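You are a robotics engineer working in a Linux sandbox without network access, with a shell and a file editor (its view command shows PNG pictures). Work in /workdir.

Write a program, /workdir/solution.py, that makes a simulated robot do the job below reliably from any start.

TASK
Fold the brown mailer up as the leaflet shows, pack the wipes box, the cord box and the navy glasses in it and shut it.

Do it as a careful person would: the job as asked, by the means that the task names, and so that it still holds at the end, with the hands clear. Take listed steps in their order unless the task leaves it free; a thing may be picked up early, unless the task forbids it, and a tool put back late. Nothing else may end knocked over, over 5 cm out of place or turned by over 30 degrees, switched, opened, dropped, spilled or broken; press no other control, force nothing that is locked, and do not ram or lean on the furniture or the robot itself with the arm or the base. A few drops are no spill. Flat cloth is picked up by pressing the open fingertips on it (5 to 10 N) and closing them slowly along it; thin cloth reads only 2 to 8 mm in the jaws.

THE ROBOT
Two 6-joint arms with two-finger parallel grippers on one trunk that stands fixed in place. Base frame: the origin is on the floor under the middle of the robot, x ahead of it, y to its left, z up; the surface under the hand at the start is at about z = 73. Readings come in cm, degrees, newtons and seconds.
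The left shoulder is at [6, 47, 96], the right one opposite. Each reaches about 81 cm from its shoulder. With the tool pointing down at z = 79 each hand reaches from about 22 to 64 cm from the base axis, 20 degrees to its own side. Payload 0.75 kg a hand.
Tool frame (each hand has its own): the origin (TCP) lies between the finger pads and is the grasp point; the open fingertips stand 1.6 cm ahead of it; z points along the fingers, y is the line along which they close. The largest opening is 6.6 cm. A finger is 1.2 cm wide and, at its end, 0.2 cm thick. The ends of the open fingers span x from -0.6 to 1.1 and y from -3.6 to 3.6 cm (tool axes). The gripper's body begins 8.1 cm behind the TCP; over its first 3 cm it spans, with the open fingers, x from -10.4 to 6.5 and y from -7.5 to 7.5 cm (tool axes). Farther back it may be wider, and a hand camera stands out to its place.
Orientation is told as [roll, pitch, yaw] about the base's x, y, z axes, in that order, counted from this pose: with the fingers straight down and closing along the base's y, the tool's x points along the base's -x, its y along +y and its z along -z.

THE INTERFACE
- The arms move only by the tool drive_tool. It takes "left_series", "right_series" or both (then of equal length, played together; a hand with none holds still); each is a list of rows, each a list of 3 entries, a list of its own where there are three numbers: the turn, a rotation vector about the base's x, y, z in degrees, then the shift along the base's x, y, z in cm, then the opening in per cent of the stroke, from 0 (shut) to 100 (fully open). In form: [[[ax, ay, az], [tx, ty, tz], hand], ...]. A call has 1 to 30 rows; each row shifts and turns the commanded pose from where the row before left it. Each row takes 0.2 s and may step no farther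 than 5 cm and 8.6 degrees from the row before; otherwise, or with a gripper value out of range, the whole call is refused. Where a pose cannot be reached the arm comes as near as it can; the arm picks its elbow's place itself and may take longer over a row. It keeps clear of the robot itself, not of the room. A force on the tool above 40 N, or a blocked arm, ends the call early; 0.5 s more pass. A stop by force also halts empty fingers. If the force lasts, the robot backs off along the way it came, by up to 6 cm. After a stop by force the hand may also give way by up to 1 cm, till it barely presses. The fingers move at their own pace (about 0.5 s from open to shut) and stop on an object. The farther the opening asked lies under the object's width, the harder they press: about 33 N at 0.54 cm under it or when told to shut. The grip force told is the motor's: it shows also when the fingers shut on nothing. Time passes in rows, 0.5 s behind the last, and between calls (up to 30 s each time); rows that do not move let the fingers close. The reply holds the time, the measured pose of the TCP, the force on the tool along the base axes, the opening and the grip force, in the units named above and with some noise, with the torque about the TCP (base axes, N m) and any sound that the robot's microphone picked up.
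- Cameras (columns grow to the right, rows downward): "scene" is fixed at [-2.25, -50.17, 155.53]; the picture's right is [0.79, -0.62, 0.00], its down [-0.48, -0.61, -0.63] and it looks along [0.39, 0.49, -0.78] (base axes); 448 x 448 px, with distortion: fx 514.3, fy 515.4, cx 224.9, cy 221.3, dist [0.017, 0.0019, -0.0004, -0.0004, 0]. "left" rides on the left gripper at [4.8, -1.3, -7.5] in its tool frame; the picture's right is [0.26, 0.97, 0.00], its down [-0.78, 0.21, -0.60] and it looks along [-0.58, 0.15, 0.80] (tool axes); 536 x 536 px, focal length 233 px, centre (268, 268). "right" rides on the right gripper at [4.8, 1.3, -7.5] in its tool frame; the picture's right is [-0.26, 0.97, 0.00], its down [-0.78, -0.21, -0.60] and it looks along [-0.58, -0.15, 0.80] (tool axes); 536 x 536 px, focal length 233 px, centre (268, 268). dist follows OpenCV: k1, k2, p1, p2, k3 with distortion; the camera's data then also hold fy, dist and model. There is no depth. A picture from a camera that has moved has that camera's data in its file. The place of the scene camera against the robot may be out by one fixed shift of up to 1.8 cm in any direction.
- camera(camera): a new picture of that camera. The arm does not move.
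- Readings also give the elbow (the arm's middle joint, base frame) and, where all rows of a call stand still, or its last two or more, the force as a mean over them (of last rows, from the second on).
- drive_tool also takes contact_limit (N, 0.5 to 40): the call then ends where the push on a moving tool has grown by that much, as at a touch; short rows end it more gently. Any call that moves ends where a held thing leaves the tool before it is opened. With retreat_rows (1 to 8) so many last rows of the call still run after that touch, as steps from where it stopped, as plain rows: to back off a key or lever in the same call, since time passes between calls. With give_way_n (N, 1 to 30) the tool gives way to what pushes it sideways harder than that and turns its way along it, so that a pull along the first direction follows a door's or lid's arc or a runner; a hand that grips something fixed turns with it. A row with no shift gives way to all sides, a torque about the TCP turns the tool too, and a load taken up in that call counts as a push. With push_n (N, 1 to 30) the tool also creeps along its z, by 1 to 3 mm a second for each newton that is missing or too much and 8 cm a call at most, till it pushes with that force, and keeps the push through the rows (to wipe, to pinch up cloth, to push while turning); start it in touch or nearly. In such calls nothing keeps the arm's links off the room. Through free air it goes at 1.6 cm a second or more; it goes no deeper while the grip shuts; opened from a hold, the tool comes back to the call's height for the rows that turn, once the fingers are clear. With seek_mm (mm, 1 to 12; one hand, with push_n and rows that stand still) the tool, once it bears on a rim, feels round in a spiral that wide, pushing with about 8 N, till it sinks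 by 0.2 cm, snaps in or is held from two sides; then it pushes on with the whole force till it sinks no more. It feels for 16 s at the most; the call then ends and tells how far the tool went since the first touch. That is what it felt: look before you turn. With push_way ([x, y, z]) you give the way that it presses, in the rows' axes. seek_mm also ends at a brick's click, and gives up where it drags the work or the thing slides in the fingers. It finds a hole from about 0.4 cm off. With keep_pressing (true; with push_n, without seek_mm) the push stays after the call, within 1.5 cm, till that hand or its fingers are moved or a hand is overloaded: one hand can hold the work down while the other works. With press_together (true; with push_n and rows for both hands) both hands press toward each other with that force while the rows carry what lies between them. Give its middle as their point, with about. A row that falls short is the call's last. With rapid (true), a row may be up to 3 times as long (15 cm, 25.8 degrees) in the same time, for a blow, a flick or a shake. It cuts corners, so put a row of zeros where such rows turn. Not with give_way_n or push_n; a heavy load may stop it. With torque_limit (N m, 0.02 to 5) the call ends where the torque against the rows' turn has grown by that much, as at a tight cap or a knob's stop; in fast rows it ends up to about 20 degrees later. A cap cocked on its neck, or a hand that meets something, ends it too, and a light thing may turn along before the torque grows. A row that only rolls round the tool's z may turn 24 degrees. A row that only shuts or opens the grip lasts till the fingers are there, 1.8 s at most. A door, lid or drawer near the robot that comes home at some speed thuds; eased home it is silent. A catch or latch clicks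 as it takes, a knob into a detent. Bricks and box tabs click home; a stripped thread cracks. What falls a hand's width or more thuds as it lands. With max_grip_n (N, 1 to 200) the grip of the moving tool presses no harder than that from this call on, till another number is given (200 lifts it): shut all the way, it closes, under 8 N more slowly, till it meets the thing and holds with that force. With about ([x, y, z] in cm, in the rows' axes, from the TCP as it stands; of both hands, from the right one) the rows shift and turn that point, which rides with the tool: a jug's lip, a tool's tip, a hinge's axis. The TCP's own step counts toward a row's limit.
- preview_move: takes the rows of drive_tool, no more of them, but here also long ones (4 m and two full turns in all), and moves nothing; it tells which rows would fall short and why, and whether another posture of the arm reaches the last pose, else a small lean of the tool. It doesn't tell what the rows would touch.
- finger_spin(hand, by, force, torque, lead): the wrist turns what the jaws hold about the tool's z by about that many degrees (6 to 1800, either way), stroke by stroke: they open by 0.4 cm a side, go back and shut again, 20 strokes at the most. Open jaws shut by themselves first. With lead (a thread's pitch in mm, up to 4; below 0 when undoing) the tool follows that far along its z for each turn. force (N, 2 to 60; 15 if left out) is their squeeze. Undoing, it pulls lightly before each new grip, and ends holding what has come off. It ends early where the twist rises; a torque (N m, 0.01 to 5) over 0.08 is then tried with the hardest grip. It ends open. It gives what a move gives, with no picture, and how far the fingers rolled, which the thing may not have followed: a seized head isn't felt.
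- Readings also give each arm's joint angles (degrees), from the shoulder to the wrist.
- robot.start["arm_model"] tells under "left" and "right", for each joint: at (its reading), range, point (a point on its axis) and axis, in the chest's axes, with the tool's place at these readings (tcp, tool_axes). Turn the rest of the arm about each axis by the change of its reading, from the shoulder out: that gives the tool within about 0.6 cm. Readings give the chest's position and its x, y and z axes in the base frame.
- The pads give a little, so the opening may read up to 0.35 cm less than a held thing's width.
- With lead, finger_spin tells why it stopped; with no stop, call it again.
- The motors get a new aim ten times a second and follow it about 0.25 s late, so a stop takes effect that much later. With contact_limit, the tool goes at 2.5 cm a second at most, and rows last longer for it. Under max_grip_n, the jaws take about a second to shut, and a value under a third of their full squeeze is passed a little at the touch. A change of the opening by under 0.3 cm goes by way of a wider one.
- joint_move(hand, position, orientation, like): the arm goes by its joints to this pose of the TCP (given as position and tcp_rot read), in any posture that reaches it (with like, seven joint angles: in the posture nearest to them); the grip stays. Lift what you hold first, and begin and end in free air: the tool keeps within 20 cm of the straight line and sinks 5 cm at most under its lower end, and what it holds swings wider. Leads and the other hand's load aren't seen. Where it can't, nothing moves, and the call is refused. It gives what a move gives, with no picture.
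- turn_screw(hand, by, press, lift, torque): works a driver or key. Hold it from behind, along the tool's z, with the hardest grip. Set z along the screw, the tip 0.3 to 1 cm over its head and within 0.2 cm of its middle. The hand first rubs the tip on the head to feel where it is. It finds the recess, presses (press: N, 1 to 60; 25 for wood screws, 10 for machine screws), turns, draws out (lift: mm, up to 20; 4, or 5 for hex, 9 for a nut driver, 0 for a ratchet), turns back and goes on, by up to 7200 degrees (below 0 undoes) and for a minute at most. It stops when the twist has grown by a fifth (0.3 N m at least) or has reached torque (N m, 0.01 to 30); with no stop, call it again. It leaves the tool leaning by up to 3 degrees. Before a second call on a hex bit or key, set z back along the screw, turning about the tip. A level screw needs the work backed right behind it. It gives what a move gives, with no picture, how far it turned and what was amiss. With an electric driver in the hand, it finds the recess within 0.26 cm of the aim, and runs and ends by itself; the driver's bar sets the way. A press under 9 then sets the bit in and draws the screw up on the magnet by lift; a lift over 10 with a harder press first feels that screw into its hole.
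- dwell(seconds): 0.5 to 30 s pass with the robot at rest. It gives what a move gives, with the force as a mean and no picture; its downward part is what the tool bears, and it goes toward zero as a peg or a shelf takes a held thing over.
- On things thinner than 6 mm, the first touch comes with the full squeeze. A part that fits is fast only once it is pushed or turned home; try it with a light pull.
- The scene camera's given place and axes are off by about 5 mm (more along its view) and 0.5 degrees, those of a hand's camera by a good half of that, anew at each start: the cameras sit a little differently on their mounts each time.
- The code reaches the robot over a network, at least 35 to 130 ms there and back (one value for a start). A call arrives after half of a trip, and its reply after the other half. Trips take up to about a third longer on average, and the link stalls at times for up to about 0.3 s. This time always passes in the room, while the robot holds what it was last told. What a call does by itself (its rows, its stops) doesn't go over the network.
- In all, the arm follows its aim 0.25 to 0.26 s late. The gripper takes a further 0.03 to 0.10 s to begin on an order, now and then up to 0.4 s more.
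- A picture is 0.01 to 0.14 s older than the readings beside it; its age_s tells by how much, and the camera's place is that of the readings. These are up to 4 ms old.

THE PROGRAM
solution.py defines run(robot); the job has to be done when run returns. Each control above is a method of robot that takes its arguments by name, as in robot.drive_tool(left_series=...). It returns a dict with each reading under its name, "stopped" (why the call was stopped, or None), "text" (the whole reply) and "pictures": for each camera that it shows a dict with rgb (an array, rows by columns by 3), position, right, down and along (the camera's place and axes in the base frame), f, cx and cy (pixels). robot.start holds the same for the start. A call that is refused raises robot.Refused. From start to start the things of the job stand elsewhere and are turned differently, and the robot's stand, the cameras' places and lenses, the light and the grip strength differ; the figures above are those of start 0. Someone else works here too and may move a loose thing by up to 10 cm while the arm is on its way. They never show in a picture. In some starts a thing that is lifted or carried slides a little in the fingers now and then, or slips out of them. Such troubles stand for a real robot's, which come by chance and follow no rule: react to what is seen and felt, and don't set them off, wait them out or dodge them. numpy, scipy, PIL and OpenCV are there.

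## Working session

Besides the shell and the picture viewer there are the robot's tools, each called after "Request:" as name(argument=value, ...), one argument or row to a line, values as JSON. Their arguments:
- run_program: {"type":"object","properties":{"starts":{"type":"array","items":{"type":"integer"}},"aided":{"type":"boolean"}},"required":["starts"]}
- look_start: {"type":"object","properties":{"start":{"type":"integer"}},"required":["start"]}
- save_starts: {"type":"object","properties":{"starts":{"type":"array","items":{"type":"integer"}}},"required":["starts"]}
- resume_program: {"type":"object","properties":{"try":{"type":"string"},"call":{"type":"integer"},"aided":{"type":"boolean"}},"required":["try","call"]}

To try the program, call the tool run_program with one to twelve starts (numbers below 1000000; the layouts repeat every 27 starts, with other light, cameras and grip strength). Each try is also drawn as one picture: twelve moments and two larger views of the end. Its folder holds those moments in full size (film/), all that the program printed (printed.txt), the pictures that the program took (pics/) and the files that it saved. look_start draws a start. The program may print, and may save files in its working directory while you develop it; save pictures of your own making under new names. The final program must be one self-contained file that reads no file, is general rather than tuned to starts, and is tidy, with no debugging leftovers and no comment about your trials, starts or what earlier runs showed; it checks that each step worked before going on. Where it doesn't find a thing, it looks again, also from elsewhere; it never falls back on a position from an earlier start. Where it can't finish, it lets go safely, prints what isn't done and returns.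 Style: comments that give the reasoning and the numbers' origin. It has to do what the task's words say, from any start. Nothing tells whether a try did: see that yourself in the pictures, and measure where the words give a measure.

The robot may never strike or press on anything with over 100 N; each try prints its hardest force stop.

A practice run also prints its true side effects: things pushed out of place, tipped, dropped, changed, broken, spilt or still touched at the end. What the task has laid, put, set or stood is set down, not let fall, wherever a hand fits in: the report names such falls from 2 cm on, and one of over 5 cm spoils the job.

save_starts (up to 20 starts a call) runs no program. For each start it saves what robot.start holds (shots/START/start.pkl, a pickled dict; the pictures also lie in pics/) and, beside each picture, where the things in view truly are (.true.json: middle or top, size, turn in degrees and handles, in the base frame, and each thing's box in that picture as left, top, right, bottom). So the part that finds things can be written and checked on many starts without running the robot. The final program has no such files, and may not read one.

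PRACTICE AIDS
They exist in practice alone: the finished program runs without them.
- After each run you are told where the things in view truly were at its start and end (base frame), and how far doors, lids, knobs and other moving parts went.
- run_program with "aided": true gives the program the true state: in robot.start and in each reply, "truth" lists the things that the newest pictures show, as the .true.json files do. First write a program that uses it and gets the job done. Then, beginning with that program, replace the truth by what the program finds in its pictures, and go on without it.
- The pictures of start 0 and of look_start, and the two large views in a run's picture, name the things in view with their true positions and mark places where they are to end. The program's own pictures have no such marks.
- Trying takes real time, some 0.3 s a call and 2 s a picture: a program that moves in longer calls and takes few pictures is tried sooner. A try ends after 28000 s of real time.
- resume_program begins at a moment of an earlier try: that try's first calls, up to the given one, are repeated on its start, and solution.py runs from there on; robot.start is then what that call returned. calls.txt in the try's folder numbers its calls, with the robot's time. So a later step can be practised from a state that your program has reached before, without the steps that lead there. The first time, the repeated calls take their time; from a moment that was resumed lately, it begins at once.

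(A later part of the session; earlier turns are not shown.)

View /workdir/out/sc0.png

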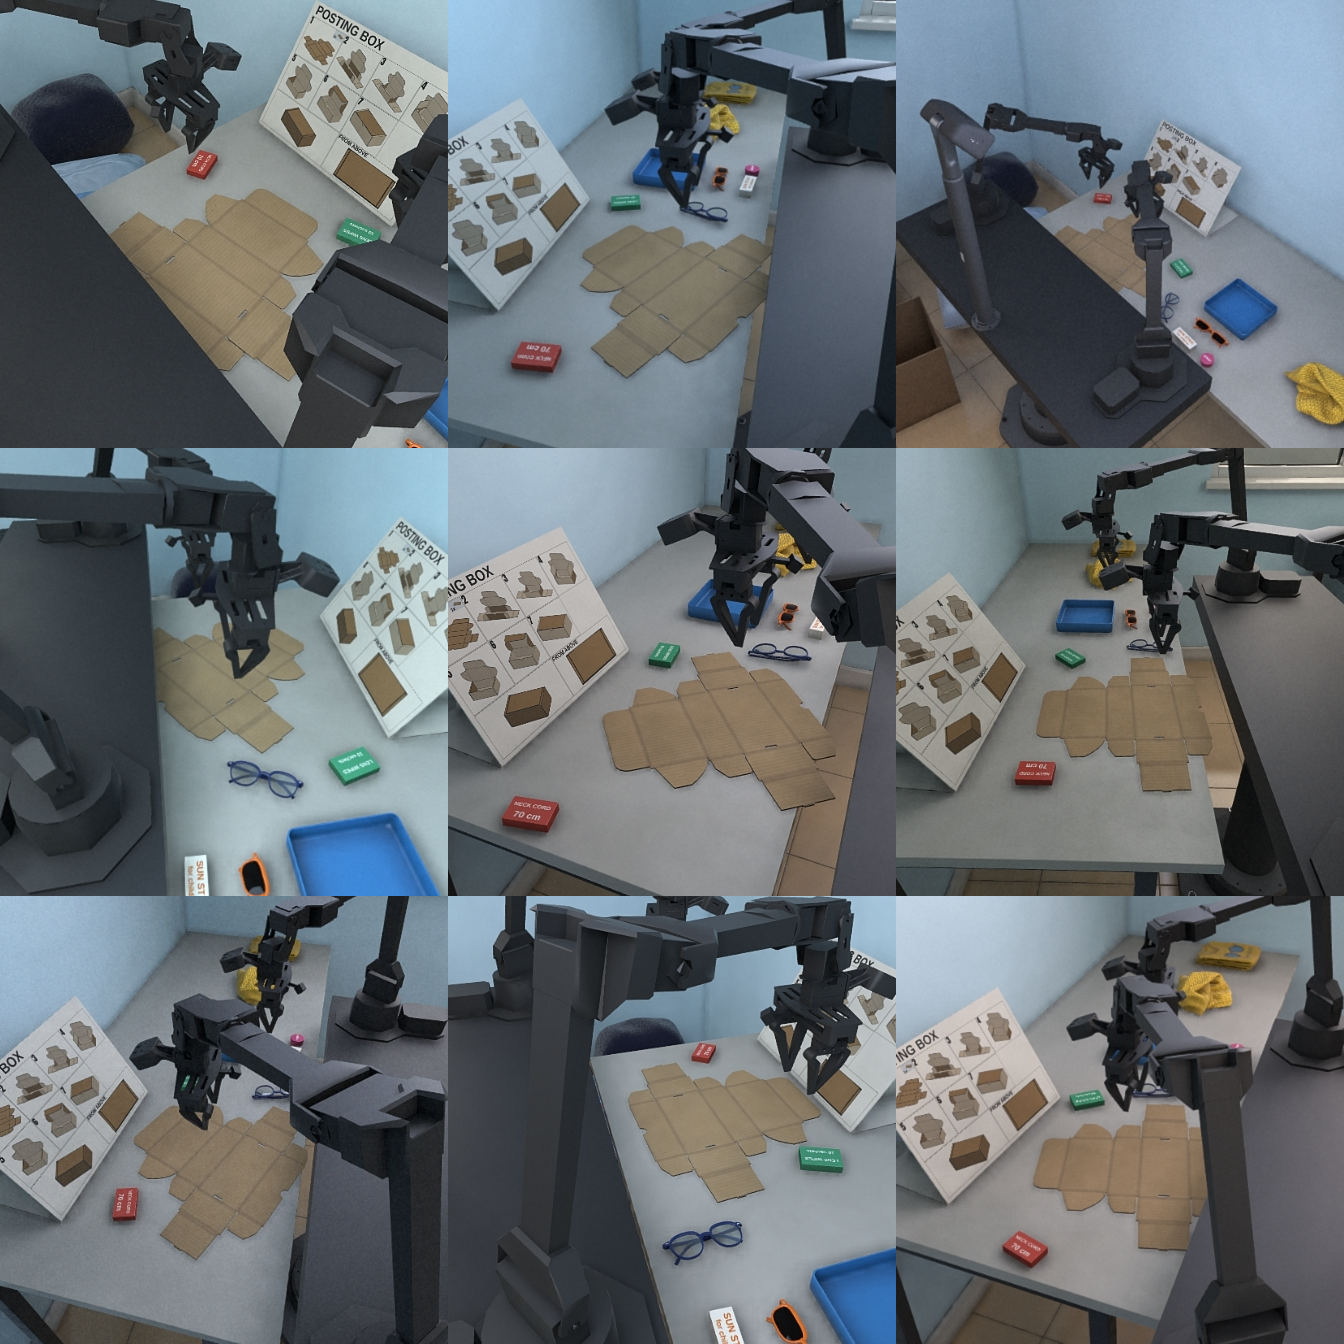

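View /workdir/out/sc1.png

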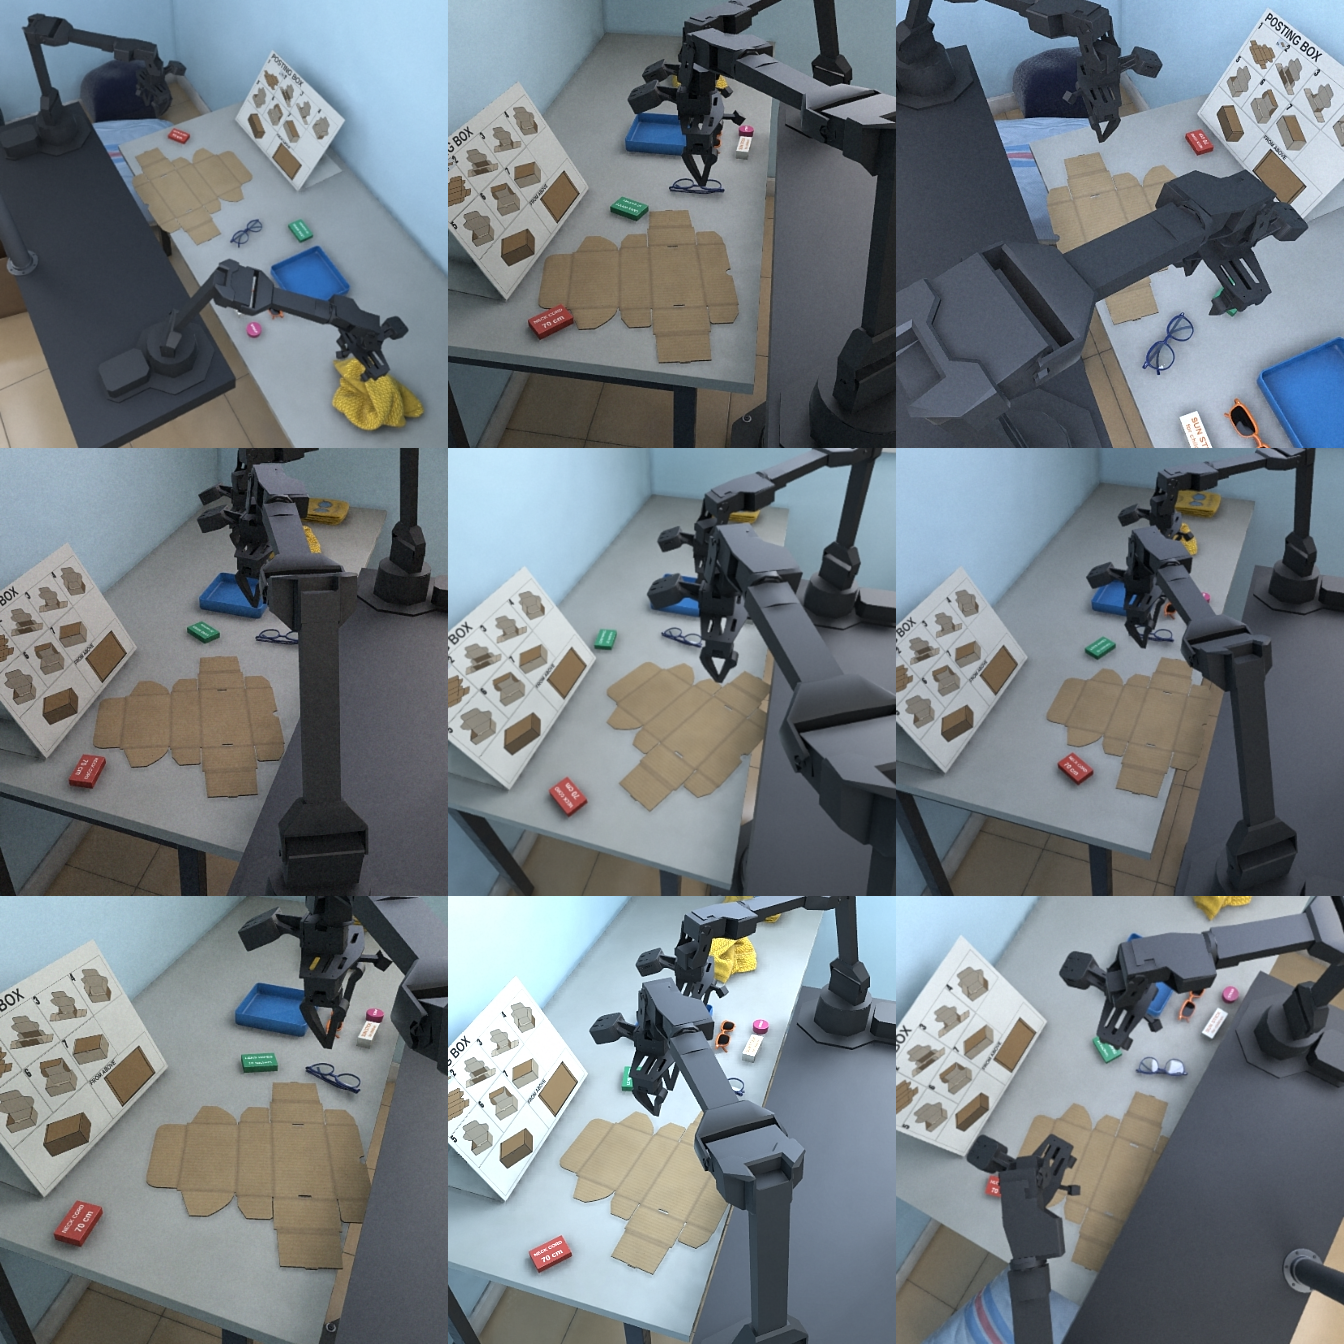

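```bash
cd /workdir; cat > dev/lib0.py <<'E'
import numpy as np, cv2, json, pickle
from scipy.spatial.transform import Rotation as Rot
from PIL import Image
R0=np.diag([-1.,1,-1])
def rpy2R(r): return Rot.from_euler('xyz',r,degrees=True).as_matrix()@R0
def R2rpy(R): return Rot.from_matrix(R@R0.T).as_euler('xyz',degrees=True)
class Bot:
    def __init__(s,robot):
        s.r=robot; s.last=robot.start
        s.p={h:np.array(s.last[h+'_position'],float) for h in('left','right')}
        s.R={h:rpy2R(s.last[h+'_tcp_rot']) for h in('left','right')}
        s.g={h:min(100,s.last[h+'_opening']/6.6*100) for h in('left','right')}
    def go(s,left=None,right=None,step=4,ang=8,**kw):
        T={h:t for h,t in(('left',left),('right',right)) if t is not None}
        n=1;D={}
        for h,(p,R,g) in T.items():
            p=s.p[h] if p is None else np.array(p,float); R=s.R[h] if R is None else R; g=s.g[h] if g is None else g
            rv=Rot.from_matrix(R@s.R[h].T).as_rotvec(degrees=True); d=p-s.p[h]
            n=max(n,int(np.ceil(np.linalg.norm(d)/step)),int(np.ceil(np.linalg.norm(rv)/ang)))
            D[h]=(rv,d,g); s.p[h]=p;s.R[h]=R;s.g[h]=g
        k=0
        while k<n:
            m=min(30,n-k);k+=m
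            s.last=s.r.drive_tool(**{h+'_series':[[list(rv/n),list(d/n),g]]*m for h,(rv,d,g) in D.items()},**kw)
        return s.last
E
cat dev/lib0.py > solution.py; cat >> solution.py <<'E'
def run(robot):
    b=Bot(robot)
    print([x for x in dir(robot) if not x.startswith('_')])
    for t in robot.start['truth']: print(t)
    r=b.go(left=([50,10,100],rpy2R([0,-15,0]),100),right=([35,-35,100],rpy2R([0,30,0]),100)); print(r['text'],r.keys(),r['pictures'].keys())
    r=robot.camera(camera='left'); print(r['text'])
    r=b.go(left=([58,10,98],rpy2R([0,-20,-3]),100)); print(r['text'])
    r=robot.camera(camera='left')
    r=b.go(left=([58,-2,98],rpy2R([0,-20,-3]),100)); print(r['text'])
    r=robot.camera(camera='left')
    r=b.go(left=([34,0,98],rpy2R([0,25,-3]),100)); print(r['text'])
    r=robot.camera(camera='left')
    for t in r['truth']: print(t)
    r=b.go(left=([30,5,86],rpy2R([0,15,-3]),100)); print(r['text'])
    r=robot.camera(camera='left')
    r=b.go(left=([30,5,86],rpy2R([0,15,-3]),0)); print(r['text'])
    r=robot.camera(camera='left')
    r=robot.camera(camera='scene')
E
```

```text
(no output)
```

Request:
run_program(
  starts=[0],
  aided=true,
)

```text
start 0: the program ran to its end; ended at 10 s after 13 calls; force stops 0; side effects: none; picture: runs/003_start0/film.png
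truly, at the start (base frame, cm): brown mailer middle [28.3, -6.7, 73.1], turned -79.0 degrees; wipes box middle [59.6, -16.7, 73.8], turned 110.0 degrees; brown mailer inside top [28.7, -6.6, 73.3], turned -79.0 degrees; cord box middle [47.1, 19.2, 73.8], turned -152.0 degrees; navy glasses middle [34.8, -34.4, 74.3], turned 35.0 degrees; brown mailer left back ear middle [34.1, 6.4, 73.1], turned to 0.0 degrees (shut 90.0, open 0.0); brown mailer left lid wing middle [42.4, 7.2, 73.1], turned to 0.0 degrees (shut 90.0, open 0.0); brown mailer left outer wall middle [25.9, 6.1, 73.1], turned to -0.0 degrees (shut 90.0, open 0.0); brown mailer left wall top middle [25.2, 9.5, 73.1], turned to -0.0 degrees (shut 90.0, open 0.0); brown mailer left inner wall middle [24.6, 12.9, 73.1], turned to -0.0 degrees (shut 90.0, open 0.0); brown mailer back wall middle [36.5, -5.1, 73.1], turned to -0.0 degrees (shut 90.0, open 0.0); brown mailer lid middle [44.5, -3.6, 73.1], turned to -0.0 degrees (shut 90.0, open 0.0); navy glasses right temple middle [33.9, -34.0, 73.8], turned to 87.6 degrees (shut 88.0, open 0.0); brown mailer left front ear middle [18.1, 3.3, 73.1], turned to -0.0 degrees (shut 90.0, open 0.0); navy glasses left temple middle [34.7, -33.4, 73.2], turned to 85.0 degrees (shut 85.0, open 0.0); brown mailer tuck flap middle [52.1, -2.1, 73.1], turned to -0.0 degrees (shut 90.0, open 0.0)
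truly, at the end (base frame, cm): brown mailer middle [28.3, -6.7, 73.1], turned -79.0 degrees; wipes box middle [59.6, -16.7, 73.8], turned 110.0 degrees; brown mailer inside top [28.7, -6.6, 73.3], turned -79.0 degrees; cord box middle [47.1, 19.2, 73.8], turned -152.0 degrees; navy glasses middle [34.8, -34.4, 74.3], turned 35.0 degrees; brown mailer left inner wall middle [24.6, 12.9, 73.1], turned to -0.0 degrees (shut 90.0, open 0.0); brown mailer left wall top middle [25.2, 9.5, 73.1], turned to -0.0 degrees (shut 90.0, open 0.0); brown mailer left outer wall middle [25.9, 6.1, 73.1], turned to -0.0 degrees (shut 90.0, open 0.0); brown mailer left back ear middle [34.1, 6.4, 73.1], turned to 0.0 degrees (shut 90.0, open 0.0); brown mailer left front ear middle [18.1, 3.3, 73.1], turned to -0.0 degrees (shut 90.0, open 0.0); brown mailer left lid wing middle [42.4, 7.2, 73.1], turned to 0.0 degrees (shut 90.0, open 0.0); navy glasses right temple middle [33.9, -34.0, 73.8], turned to 87.6 degrees (shut 88.0, open 0.0); navy glasses left temple middle [34.7, -33.4, 73.2], turned to 85.0 degrees (shut 85.0, open 0.0); brown mailer back wall middle [36.5, -5.1, 73.1], turned to -0.0 degrees (shut 90.0, open 0.0); brown mailer right inner wall middle [32.1, -26.2, 73.1], turned to -0.0 degrees (shut 90.0, open 0.0); brown mailer right wall top middle [31.4, -22.9, 73.1], turned to -0.0 degrees (shut 90.0, open 0.0)
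truly, parts that move: brown mailer left back ear turns from 90 (shut) to 0 (open) degrees: 0 at the start, 0 to 0 on the way, 0 at the end; brown mailer left lid wing turns from 90 (shut) to 0 (open) degrees: 0 at the start, 0 to 0 on the way, 0 at the end; brown mailer left outer wall turns from 90 (shut) to 0 (open) degrees: -0 at the start, -0 to -0 on the way, -0 at the end; brown mailer left wall top turns from 90 (shut) to 0 (open) degrees: -0 at the start, -0 to -0 on the way, -0 at the end; brown mailer left inner wall turns from 90 (shut) to 0 (open) degrees: -0 at the start, -0 to -0 on the way, -0 at the end; brown mailer back wall turns from 90 (shut) to 0 (open) degrees: -0 at the start, -0 to -0 on the way, -0 at the end; brown mailer lid turns from 90 (shut) to 0 (open) degrees: -0 at the start, -0 to -0 on the way, -0 at the end; navy glasses right temple turns from 88 (shut) to 0 (open) degrees: 87.6 at the start, 87.6 to 87.6 on the way, 87.6 at the end
 [[42.9, 9.7, 73.1]], 'moves': 'turns', 'axis': [0.98, 0.19, 0.0], 'pivot': [42.7, 5.0, 73.1], 'now': 0.0, 'shut_open': [90.0, 0.0]}
{'name': 'brown mailer right inner wall', 'centre': [32.1, -26.2, 73.1], 'handles': [[32.5, -28.5, 73.1]], 'moves': 'turns', 'axis': [-0.98, -0.19, 0.0], 'pivot': [31.5, -23.2, 73.1], 'now': -0.0, 'shut_open': [90.0, 0.0]}
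{'name': 'brown mailer right wall top', 'centre': [31.4, -22.9, 73.1], 'moves': 'turns', 'axis': [-0.98, -0.19, 0.0], 'pivot': [31.4, -22.5, 73.1], 'now': -0.0, 'shut_open': [90.0, 0.0]}
{'name': 'brown mailer left front ear', 'centre': [18.1, 3.3, 73.1], 'handles': [[18.2, 5.1, 73.1]], 'moves': 'turns', 'axis': [0.98, 0.19, 0.0], 'pivot': [18.3, 1.1, 73.1], 'now': -0.0, 'shut_open': [90.0, 0.0]}
{'name': 'brown mailer back wall', 'centre': [36.5, -5.1, 73.1], 'moves': 'turns', 'axis': [0.19, -0.98, 0.0], 'pivot': [33.4, -5.7, 73.1], 'now': -0.0, 'shut_open': [90.0, 0.0]}
time_s: 7.9
left_position: [27.44, 17.12, 86.53]
left_tcp_rot: [0.5, 16.7, -1.4]
left_wrist_force: [2.3, -2.5, -0.3]
left_ft_torque: [0.02, 0.01, 0.03]
left_opening: 6.59
left_finger_force: 0.0
left_joint angles: [48.0, 19.5, 0.0, 104.1, 12.5, 68.8, 40.7]
left_elbow: [16.5, 35.41, 122.31]
right_position: [35.29, -34.82, 100.04]
right_tcp_rot: [-0.2, 29.9, -0.4]
right_wrist_force: [1.8, 0.4, -0.1]
right_ft_torque: [-0.01, -0.02, 0.01]
right_opening: 6.59
right_finger_force: 0.0
right_joint angles: [17.2, 11.6, 0.0, 91.5, 8.8, 105.5, 17.7]
right_elbow: [17.4, -43.51, 124.21]
left joints allow a turn about the tool's z of: [210.0, -130.0]
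chest position: [-0.01, 0.01, 95.99]
chest axes: [[1.0, 0.0, 0.0], [0.0, 1.0, 0.0], [0.0, 0.0, 1.0]]
time_s: 9.3
left_position: [27.41, 17.11, 86.52]
left_tcp_rot: [0.3, 16.6, -1.5]
left_wrist_force: [1.7, -2.2, 0.0]
left_mean force: [1.39, -1.48, -0.35]
left_ft_torque: [0.01, -0.02, 0.01]
left_opening: 0.0
left_finger_force: 24.0
left_joint angles: [48.0, 19.4, 0.0, 104.3, 12.7, 68.6, 40.5]
left_elbow: [16.4, 35.4, 122.32]
right_position: [35.28, -34.83, 100.04]
right_tcp_rot: [-0.2, 29.9, -0.4]
right_wrist_force: [1.5, 1.2, -1.2]
right_mean force: [1.83, 0.59, -0.02]
right_ft_torque: [-0.01, -0.04, -0.02]
right_opening: 6.59
right_finger_force: 0.0
right_joint angles: [17.2, 11.6, 0.0, 91.6, 8.9, 105.5, 17.7]
right_elbow: [17.3, -43.5, 124.18]
left joints allow a turn about the tool's z of: [210.0, -130.0]
chest position: [-0.01, 0.01, 95.99]
chest axes: [[1.0, 0.0, 0.0], [0.0, 1.0, 0.0], [0.0, 0.0, 1.0]]
```

```bash
cd /workdir; ls runs runs/003_start0 runs/003_start0/*/; cat runs/003_start0/calls.txt; grep -v -E "chest|torque|elbow" runs/003_start0/printed.txt | cut -c1-300 | head -120
```

```text
runs:
003_start0

runs/003_start0:
calls.txt
film
film.png
pics
printed.txt
solution.py

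runs/003_start0/film/:
00_0s.png
01_0s.png
02_6s.png
03_6s.png
04_6s.png
05_6s.png
06_10s.png
07_10s.png
08_10s.png
09_10s.png
10_10s.png
11_10s.png

runs/003_start0/pics/:
000_left.json
000_left.png
000_right.json
000_right.png
000_scene.json
000_scene.png
002_left.json
002_left.png
004_left.json
004_left.png
006_left.json
006_left.png
009_left.json
009_left.png
011_left.json
011_left.png
013_left.json
013_left.png
014_scene.json
014_scene.png
1 1.6 s drive_tool
2 1.7 s camera
3 3.0 s drive_tool
4 3.1 s camera
5 3.9 s drive_tool
6 4.0 s camera
7 6.2 s drive_tool
8 6.3 s camera
9 7.9 s drive_tool
10 8.0 s camera
11 9.3 s drive_tool
12 9.4 s camera
13 9.5 s camera
['Refused', 'start']
{'name': 'brown mailer', 'centre': [28.3, -6.7, 73.1], 'size': [19.6, 10.3, 0.3], 'yaw': -79.0, 'tilt': 0, 'foot_top_z': [73.0, 73.3]}
{'name': 'wipes box', 'centre': [59.6, -16.7, 73.8], 'size': [7.5, 5.0, 1.6], 'yaw': 110.0, 'tilt': 0, 'foot_top_z': [73.0, 74.6]}
{'name': 'brown mailer inside', 'top': [28.7, -6.6, 73.3], 'size': [15.2, 7.6], 'yaw': -79.0}
{'name': 'cord box', 'centre': [47.1, 19.2, 73.8], 'size': [7.0, 4.5, 1.6], 'yaw': -152.0, 'tilt': 0, 'foot_top_z': [73.0, 74.6]}
{'name': 'navy glasses', 'centre': [34.8, -34.4, 74.3], 'size': [13.7, 4.7, 1.6], 'yaw': 35.0, 'tilt': 5, 'foot_top_z': [72.9, 75.7]}
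{'name': 'brown mailer left back ear', 'centre': [34.1, 6.4, 73.1], 'handles': [[33.4, 8.0, 73.1]], 'moves': 'turns', 'axis': [0.98, 0.19, 0.0], 'pivot': [34.8, 4.2, 73.1], 'now': 0.0, 'shut_open': [90.0, 0.0]}
{'name': 'brown mailer left lid wing', 'centre': [42.4, 7.2, 73.1], 'handles': [[42.9, 9.7, 73.1]], 'moves': 'turns', 'axis': [0.98, 0.19, 0.0], 'pivot': [42.7, 5.0, 73.1], 'now': 0.0, 'shut_open': [90.0, 0.0]}
{'name': 'brown mailer left outer wall', 'centre': [25.9, 6.1, 73.1], 'moves': 'turns', 'axis': [0.98, 0.19, 0.0], 'pivot': [26.5, 3.0, 73.1], 'now': -0.0, 'shut_open': [90.0, 0.0]}
{'name': 'brown mailer left wall top', 'centre': [25.2, 9.5, 73.1], 'moves': 'turns', 'axis': [0.98, 0.19, 0.0], 'pivot': [25.3, 9.2, 73.1], 'now': -0.0, 'shut_open': [90.0, 0.0]}
{'name': 'brown mailer left inner wall', 'centre': [24.6, 12.9, 73.1], 'handles': [[24.1, 15.2, 73.1]], 'moves': 'turns', 'axis': [0.98, 0.19, 0.0], 'pivot': [25.2, 9.9, 73.1], 'now': -0.0, 'shut_open': [90.0, 0.0]}
{'name': 'brown mailer back wall', 'centre': [36.5, -5.1, 73.1], 'moves': 'turns', 'axis': [0.19, -0.98, 0.0], 'pivot': [33.4, -5.7, 73.1], 'now': -0.0, 'shut_open': [90.0, 0.0]}
{'name': 'brown mailer lid', 'centre': [44.5, -3.6, 73.1], 'moves': 'turns', 'axis': [0.19, -0.98, 0.0], 'pivot': [39.6, -4.5, 73.1], 'now': -0.0, 'shut_open': [90.0, 0.0]}
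{'name': 'navy glasses right temple', 'centre': [33.9, -34.0, 73.8], 'moves': 'turns', 'axis': [0.58, -0.82, -0.04], 'pivot': [28.5, -37.1, 74.4], 'now': 87.6, 'shut_open': [88.0, 0.0]}
{'name': 'brown mailer left front ear', 'centre': [18.1, 3.3, 73.1], 'handles': [[18.2, 5.1, 73.1]], 'moves': 'turns', 'axis': [0.98, 0.19, 0.0], 'pivot': [18.3, 1.1, 73.1], 'now': -0.0, 'shut_open': [90.0, 0.0]}
{'name': 'navy glasses left temple', 'centre': [34.7, -33.4, 73.2], 'moves': 'turns', 'axis': [-0.58, 0.82, 0.04], 'pivot': [39.4, -29.4, 73.2], 'now': 85.0, 'shut_open': [85.0, 0.0]}
{'name': 'brown mailer tuck flap', 'centre': [52.1, -2.1, 73.1], 'handles': [[54.1, -1.7, 73.1]], 'moves': 'turns', 'axis': [0.19, -0.98, 0.0], 'pivot': [49.3, -2.6, 73.1], 'now': -0.0, 'shut_open': [90.0, 0.0]}
time_s: 1.6
left_position: [49.94, 10.18, 99.72]
left_tcp_rot: [-0.2, -14.6, -0.3]
left_wrist_force: [-4.4, 2.8, -0.7]
left_opening: 6.59
left_finger_force: 0.1
left_joint angles: [43.3, 39.8, 0.0, 43.0, -9.8, 86.5, 42.7]
right_position: [35.35, -34.79, 100.01]
right_tcp_rot: [-0.2, 29.8, -0.3]
right_wrist_force: [2.7, 0.2, 0.1]
right_opening: 6.59
right_finger_force: 0.0
right_joint angles: [17.3, 11.8, 0.0, 91.4, 8.8, 105.4, 17.7]
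left joints allow a turn about the tool's z of: [210.0, -130.0]
right joints allow a turn about the tool's z of: [150.0, -190.0]
taken
time_s: 3.0
left_position: [55.38, 10.04, 98.17]
left_tcp_rot: [-0.4, -17.6, -2.1]
left_wrist_force: [-0.2, -0.3, -0.5]
left_opening: 6.59
left_finger_force: 0.0
left_joint angles: [40.2, 56.8, 0.0, 14.3, -10.4, 94.6, 35.8]
left hand out of reach, approached as far as the arm can: row 3 (row 3: the arm is stretched; short by 2.7 cm and 2.0 degrees)
right_position: [35.33, -34.8, 100.01]
right_tcp_rot: [-0.2, 29.9, -0.4]
right_wrist_force: [2.3, 0.1, 0.4]
right_opening: 6.59
right_finger_force: 0.0
right_joint angles: [17.3, 11.7, 0.0, 91.4, 8.8, 105.4, 17.7]
left joints allow a turn about the tool's z of: [210.0, -140.0]
time_s: 3.9
left_position: [55.56, 9.9, 97.34]
left_tcp_rot: [-0.1, -17.4, -2.4]
left_wrist_force: [0.6, -0.2, -0.7]
left_opening: 6.59
left_finger_force: 0.1
left_joint angles: [40.2, 59.1, 0.0, 11.3, -10.5, 95.6, 35.4]
left hand out of reach, approached as far as the arm can: row 1 (row 1: the arm is stretched; short by 3.9 cm and 0.0 degrees)
right_position: [35.32, -34.81, 100.01]
right_tcp_rot: [-0.2, 29.9, -0.4]
right_wrist_force: [2.3, 1.2, 0.0]
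right_opening: 6.59
right_finger_force: 0.1
right_joint angles: [17.2, 11.7, 0.0, 91.5, 8.8, 105.4, 17.7]
left joints allow a turn about the tool's z of: [210.0, -140.0]
time_s: 6.2
left_position: [31.58, 11.9, 97.89]
left_tcp_rot: [0.8, 26.3, -1.2]
left_wrist_force: [3.7, -2.8, -0.2]
left_opening: 6.59
left_finger_force: 0.1
left_joint angles: [46.0, 28.9, 0.0, 67.9, 18.0, 102.5, 45.4]
right_position: [35.3, -34.82, 100.02]
right_tcp_rot: [-0.2, 29.9, -0.4]
right_wrist_force: [2.2, 1.3, 0.8]
right_opening: 6.59
right_finger_force: 0.0
right_joint angles: [17.2, 11.7, 0.0, 91.5, 8.8, 105.5, 17.7]
left joints allow a turn about the tool's z of: [220.0, -130.0]
{'name': 'brown mailer', 'centre': [28.3, -6.7, 73.1], 'size': [19.6, 10.3, 0.3], 'yaw': -79.0, 'tilt': 0, 'foot_top_z': [73.0, 73.3]}
{'name': 'wipes box', 'centre': [59.6, -16.7, 73.8], 'size': [7.5, 5.0, 1.6], 'yaw': 110.0, 'tilt': 0, 'foot_top_z': [73.0, 74.6]}
{'name': 'brown mailer inside', 'top': [28.7, -6.6, 73.3], 'size': [15.2, 7.6], 'yaw': -79.0}
{'name': 'cord box', 'centre': [47.1, 19.2, 73.8], 'size': [7.0, 4.5, 1.6], 'yaw': -152.0, 'tilt': 0, 'foot_top_z': [73.0, 74.6]}
{'name': 'navy glasses', 'centre': [34.8, -34.4, 74.3], 'size': [13.7, 4.7, 1.6], 'yaw': 35.0, 'tilt': 5, 'foot_top_z': [72.9, 75.7]}
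{'name': 'brown mailer left back ear', 'centre': [34.1, 6.4, 73.1], 'handles': [[33.4, 8.0, 73.1]], 'moves': 'turns', 'axis': [0.98, 0.19, 0.0], 'pivot': [34.8, 4.2, 73.1], 'now': 0.0, 'shut_open': [90.0, 0.0]}
{'name': 'brown mailer left wall top', 'centre': [25.2, 9.5, 73.1], 'moves': 'turns', 'axis': [0.98, 0.19, 0.0], 'pivot': [25.3, 9.2, 73.1], 'now': -0.0, 'shut_open': [90.0, 0.0]}
{'name': 'brown mailer left inner wall', 'centre': [24.6, 12.9, 73.1], 'handles': [[24.1, 15.2, 73.1]], 'moves': 'turns', 'axis': [0.98, 0.19, 0.0], 'pivot': [25.2, 9.9, 73.1], 'now': -0.0, 'shut_open': [90.0, 0.0]}
{'name': 'brown mailer left outer wall', 'centre': [25.9, 6.1, 73.1], 'moves': 'turns', 'axis': [0.98, 0.19, 0.0], 'pivot': [26.5, 3.0, 73.1], 'now': -0.0, 'shut_open': [90.0, 0.0]}
{'name': 'navy glasses right temple', 'centre': [33.9, -34.0, 73.8], 'moves': 'turns', 'axis': [0.58, -0.82, -0.04], 'pivot': [28.5, -37.1, 74.4], 'now': 87.6, 'shut_open': [88.0, 0.0]}
{'name': 'navy glasses left temple', 'centre': [34.7, -33.4, 73.2], 'moves': 'turns', 'axis': [-0.58, 0.82, 0.04], 'pivot': [39.4, -29.4, 73.2], 'now': 85.0, 'shut_open': [85.0, 0.0]}
{'name': 'brown mailer left lid wing', 'centre': [42.4, 7.2, 73.1], 'handles': [[42.9, 9.7, 73.1]], 'moves': 'turns', 'axis': [0.98, 0.19, 0.0], 'pivot': [42.7, 5.0, 73.1], 'now': 0.0, 'shut_open': [90.0, 0.0]}
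{'name': 'brown mailer right inner wall', 'centre': [32.1, -26.2, 73.1], 'handles': [[32.5, -28.5, 73.1]], 'moves': 'turns', 'axis': [-0.98, -0.19, 0.0], 'pivot': [31.5, -23.2, 73.1], 'now': -0.0, 'shut_open': [90.0, 0.0]}
{'name': 'brown mailer right wall top', 'centre': [31.4, -22.9, 73.1], 'moves': 'turns', 'axis': [-0.98, -0.19, 0.0], 'pivot': [31.4, -22.5, 73.1], 'now': -0.0, 'shut_open': [90.0, 0.0]}
{'name': 'brown mailer left front ear', 'centre': [18.1, 3.3, 73.1], 'handles': [[18.2, 5.1, 73.1]], 'moves': 'turns', 'axis': [0.98, 0.19, 0.0], 'pivot': [18.3, 1.1, 73.1], 'now': -0.0, 'shut_open': [90.0, 0.0]}
{'name': 'brown mailer back wall', 'centre': [36.5, -5.1, 73.1], 'moves': 'turns', 'axis': [0.19, -0.98, 0.0], 'pivot': [33.4, -5.7, 73.1], 'now': -0.0, 'shut_open': [90.0, 0.0]}
time_s: 7.9
left_position: [27.44, 17.12, 86.53]
left_tcp_rot: [0.5, 16.7, -1.4]
left_wrist_force: [2.3, -2.5, -0.3]
left_opening: 6.59
left_finger_force: 0.0
left_joint angles: [48.0, 19.5, 0.0, 104.1, 12.5, 68.8, 40.7]
right_position: [35.29, -34.82, 100.04]
right_tcp_rot: [-0.2, 29.9, -0.4]
right_wrist_force: [1.8, 0.4, -0.1]
right_opening: 6.59
right_finger_force: 0.0
right_joint angles: [17.2, 11.6, 0.0, 91.5, 8.8, 105.5, 17.7]
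left joints allow a turn about the tool's z of: [210.0, -130.0]
time_s: 9.3
left_position: [27.41, 17.11, 86.52]
left_tcp_rot: [0.3, 16.6, -1.5]
left_wrist_force: [1.7, -2.2, 0.0]
left_mean force: [1.39, -1.48, -0.35]
left_opening: 0.0
left_finger_force: 24.0
left_joint angles: [48.0, 19.4, 0.0, 104.3, 12.7, 68.6, 40.5]
right_position: [35.28, -34.83, 100.04]
right_tcp_rot: [-0.2, 29.9, -0.4]
right_wrist_force: [1.5, 1.2, -1.2]
right_mean force: [1.83, 0.59, -0.02]
right_opening: 6.59
```

View /workdir/runs/003_start0/film.png

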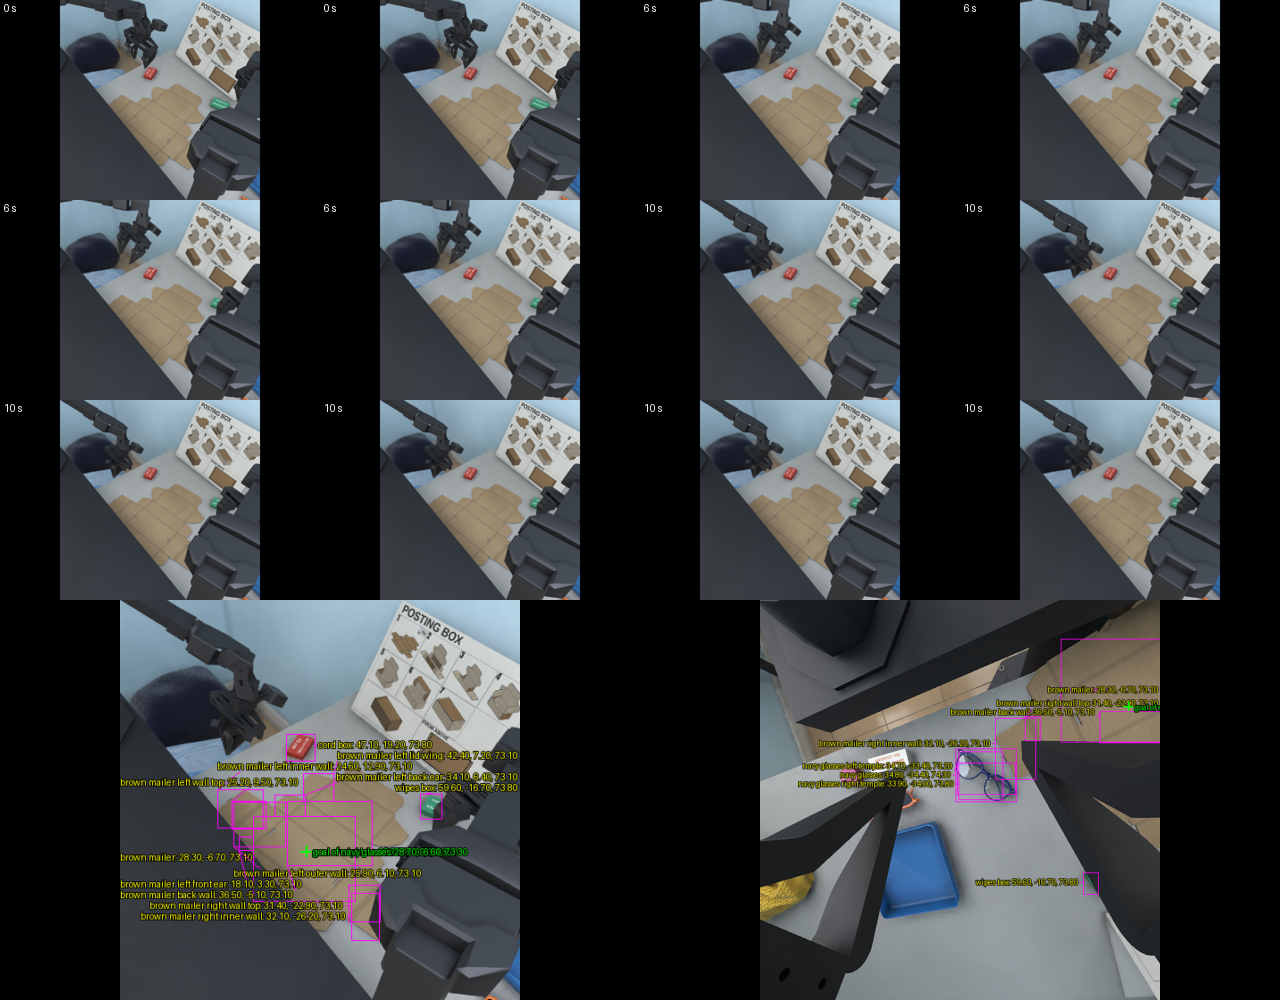

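```bash
cd /workdir; python3 -c "
from PIL import Image
import numpy as np
d='runs/003_start0/pics/'
a=Image.open(d+'006_left.png').rotate(180).resize((1340,1340),Image.LANCZOS);a.save('out/leaf.png')
ims=[np.array(Image.open(d+n+'_left.png').convert('RGB').rotate(180)) for n in ['002','009','011','013']]
Image.fromarray(np.vstack([np.hstack(ims[:2]),np.hstack(ims[2:])])).save('out/a.png')
"
```

```text
(no output)
```

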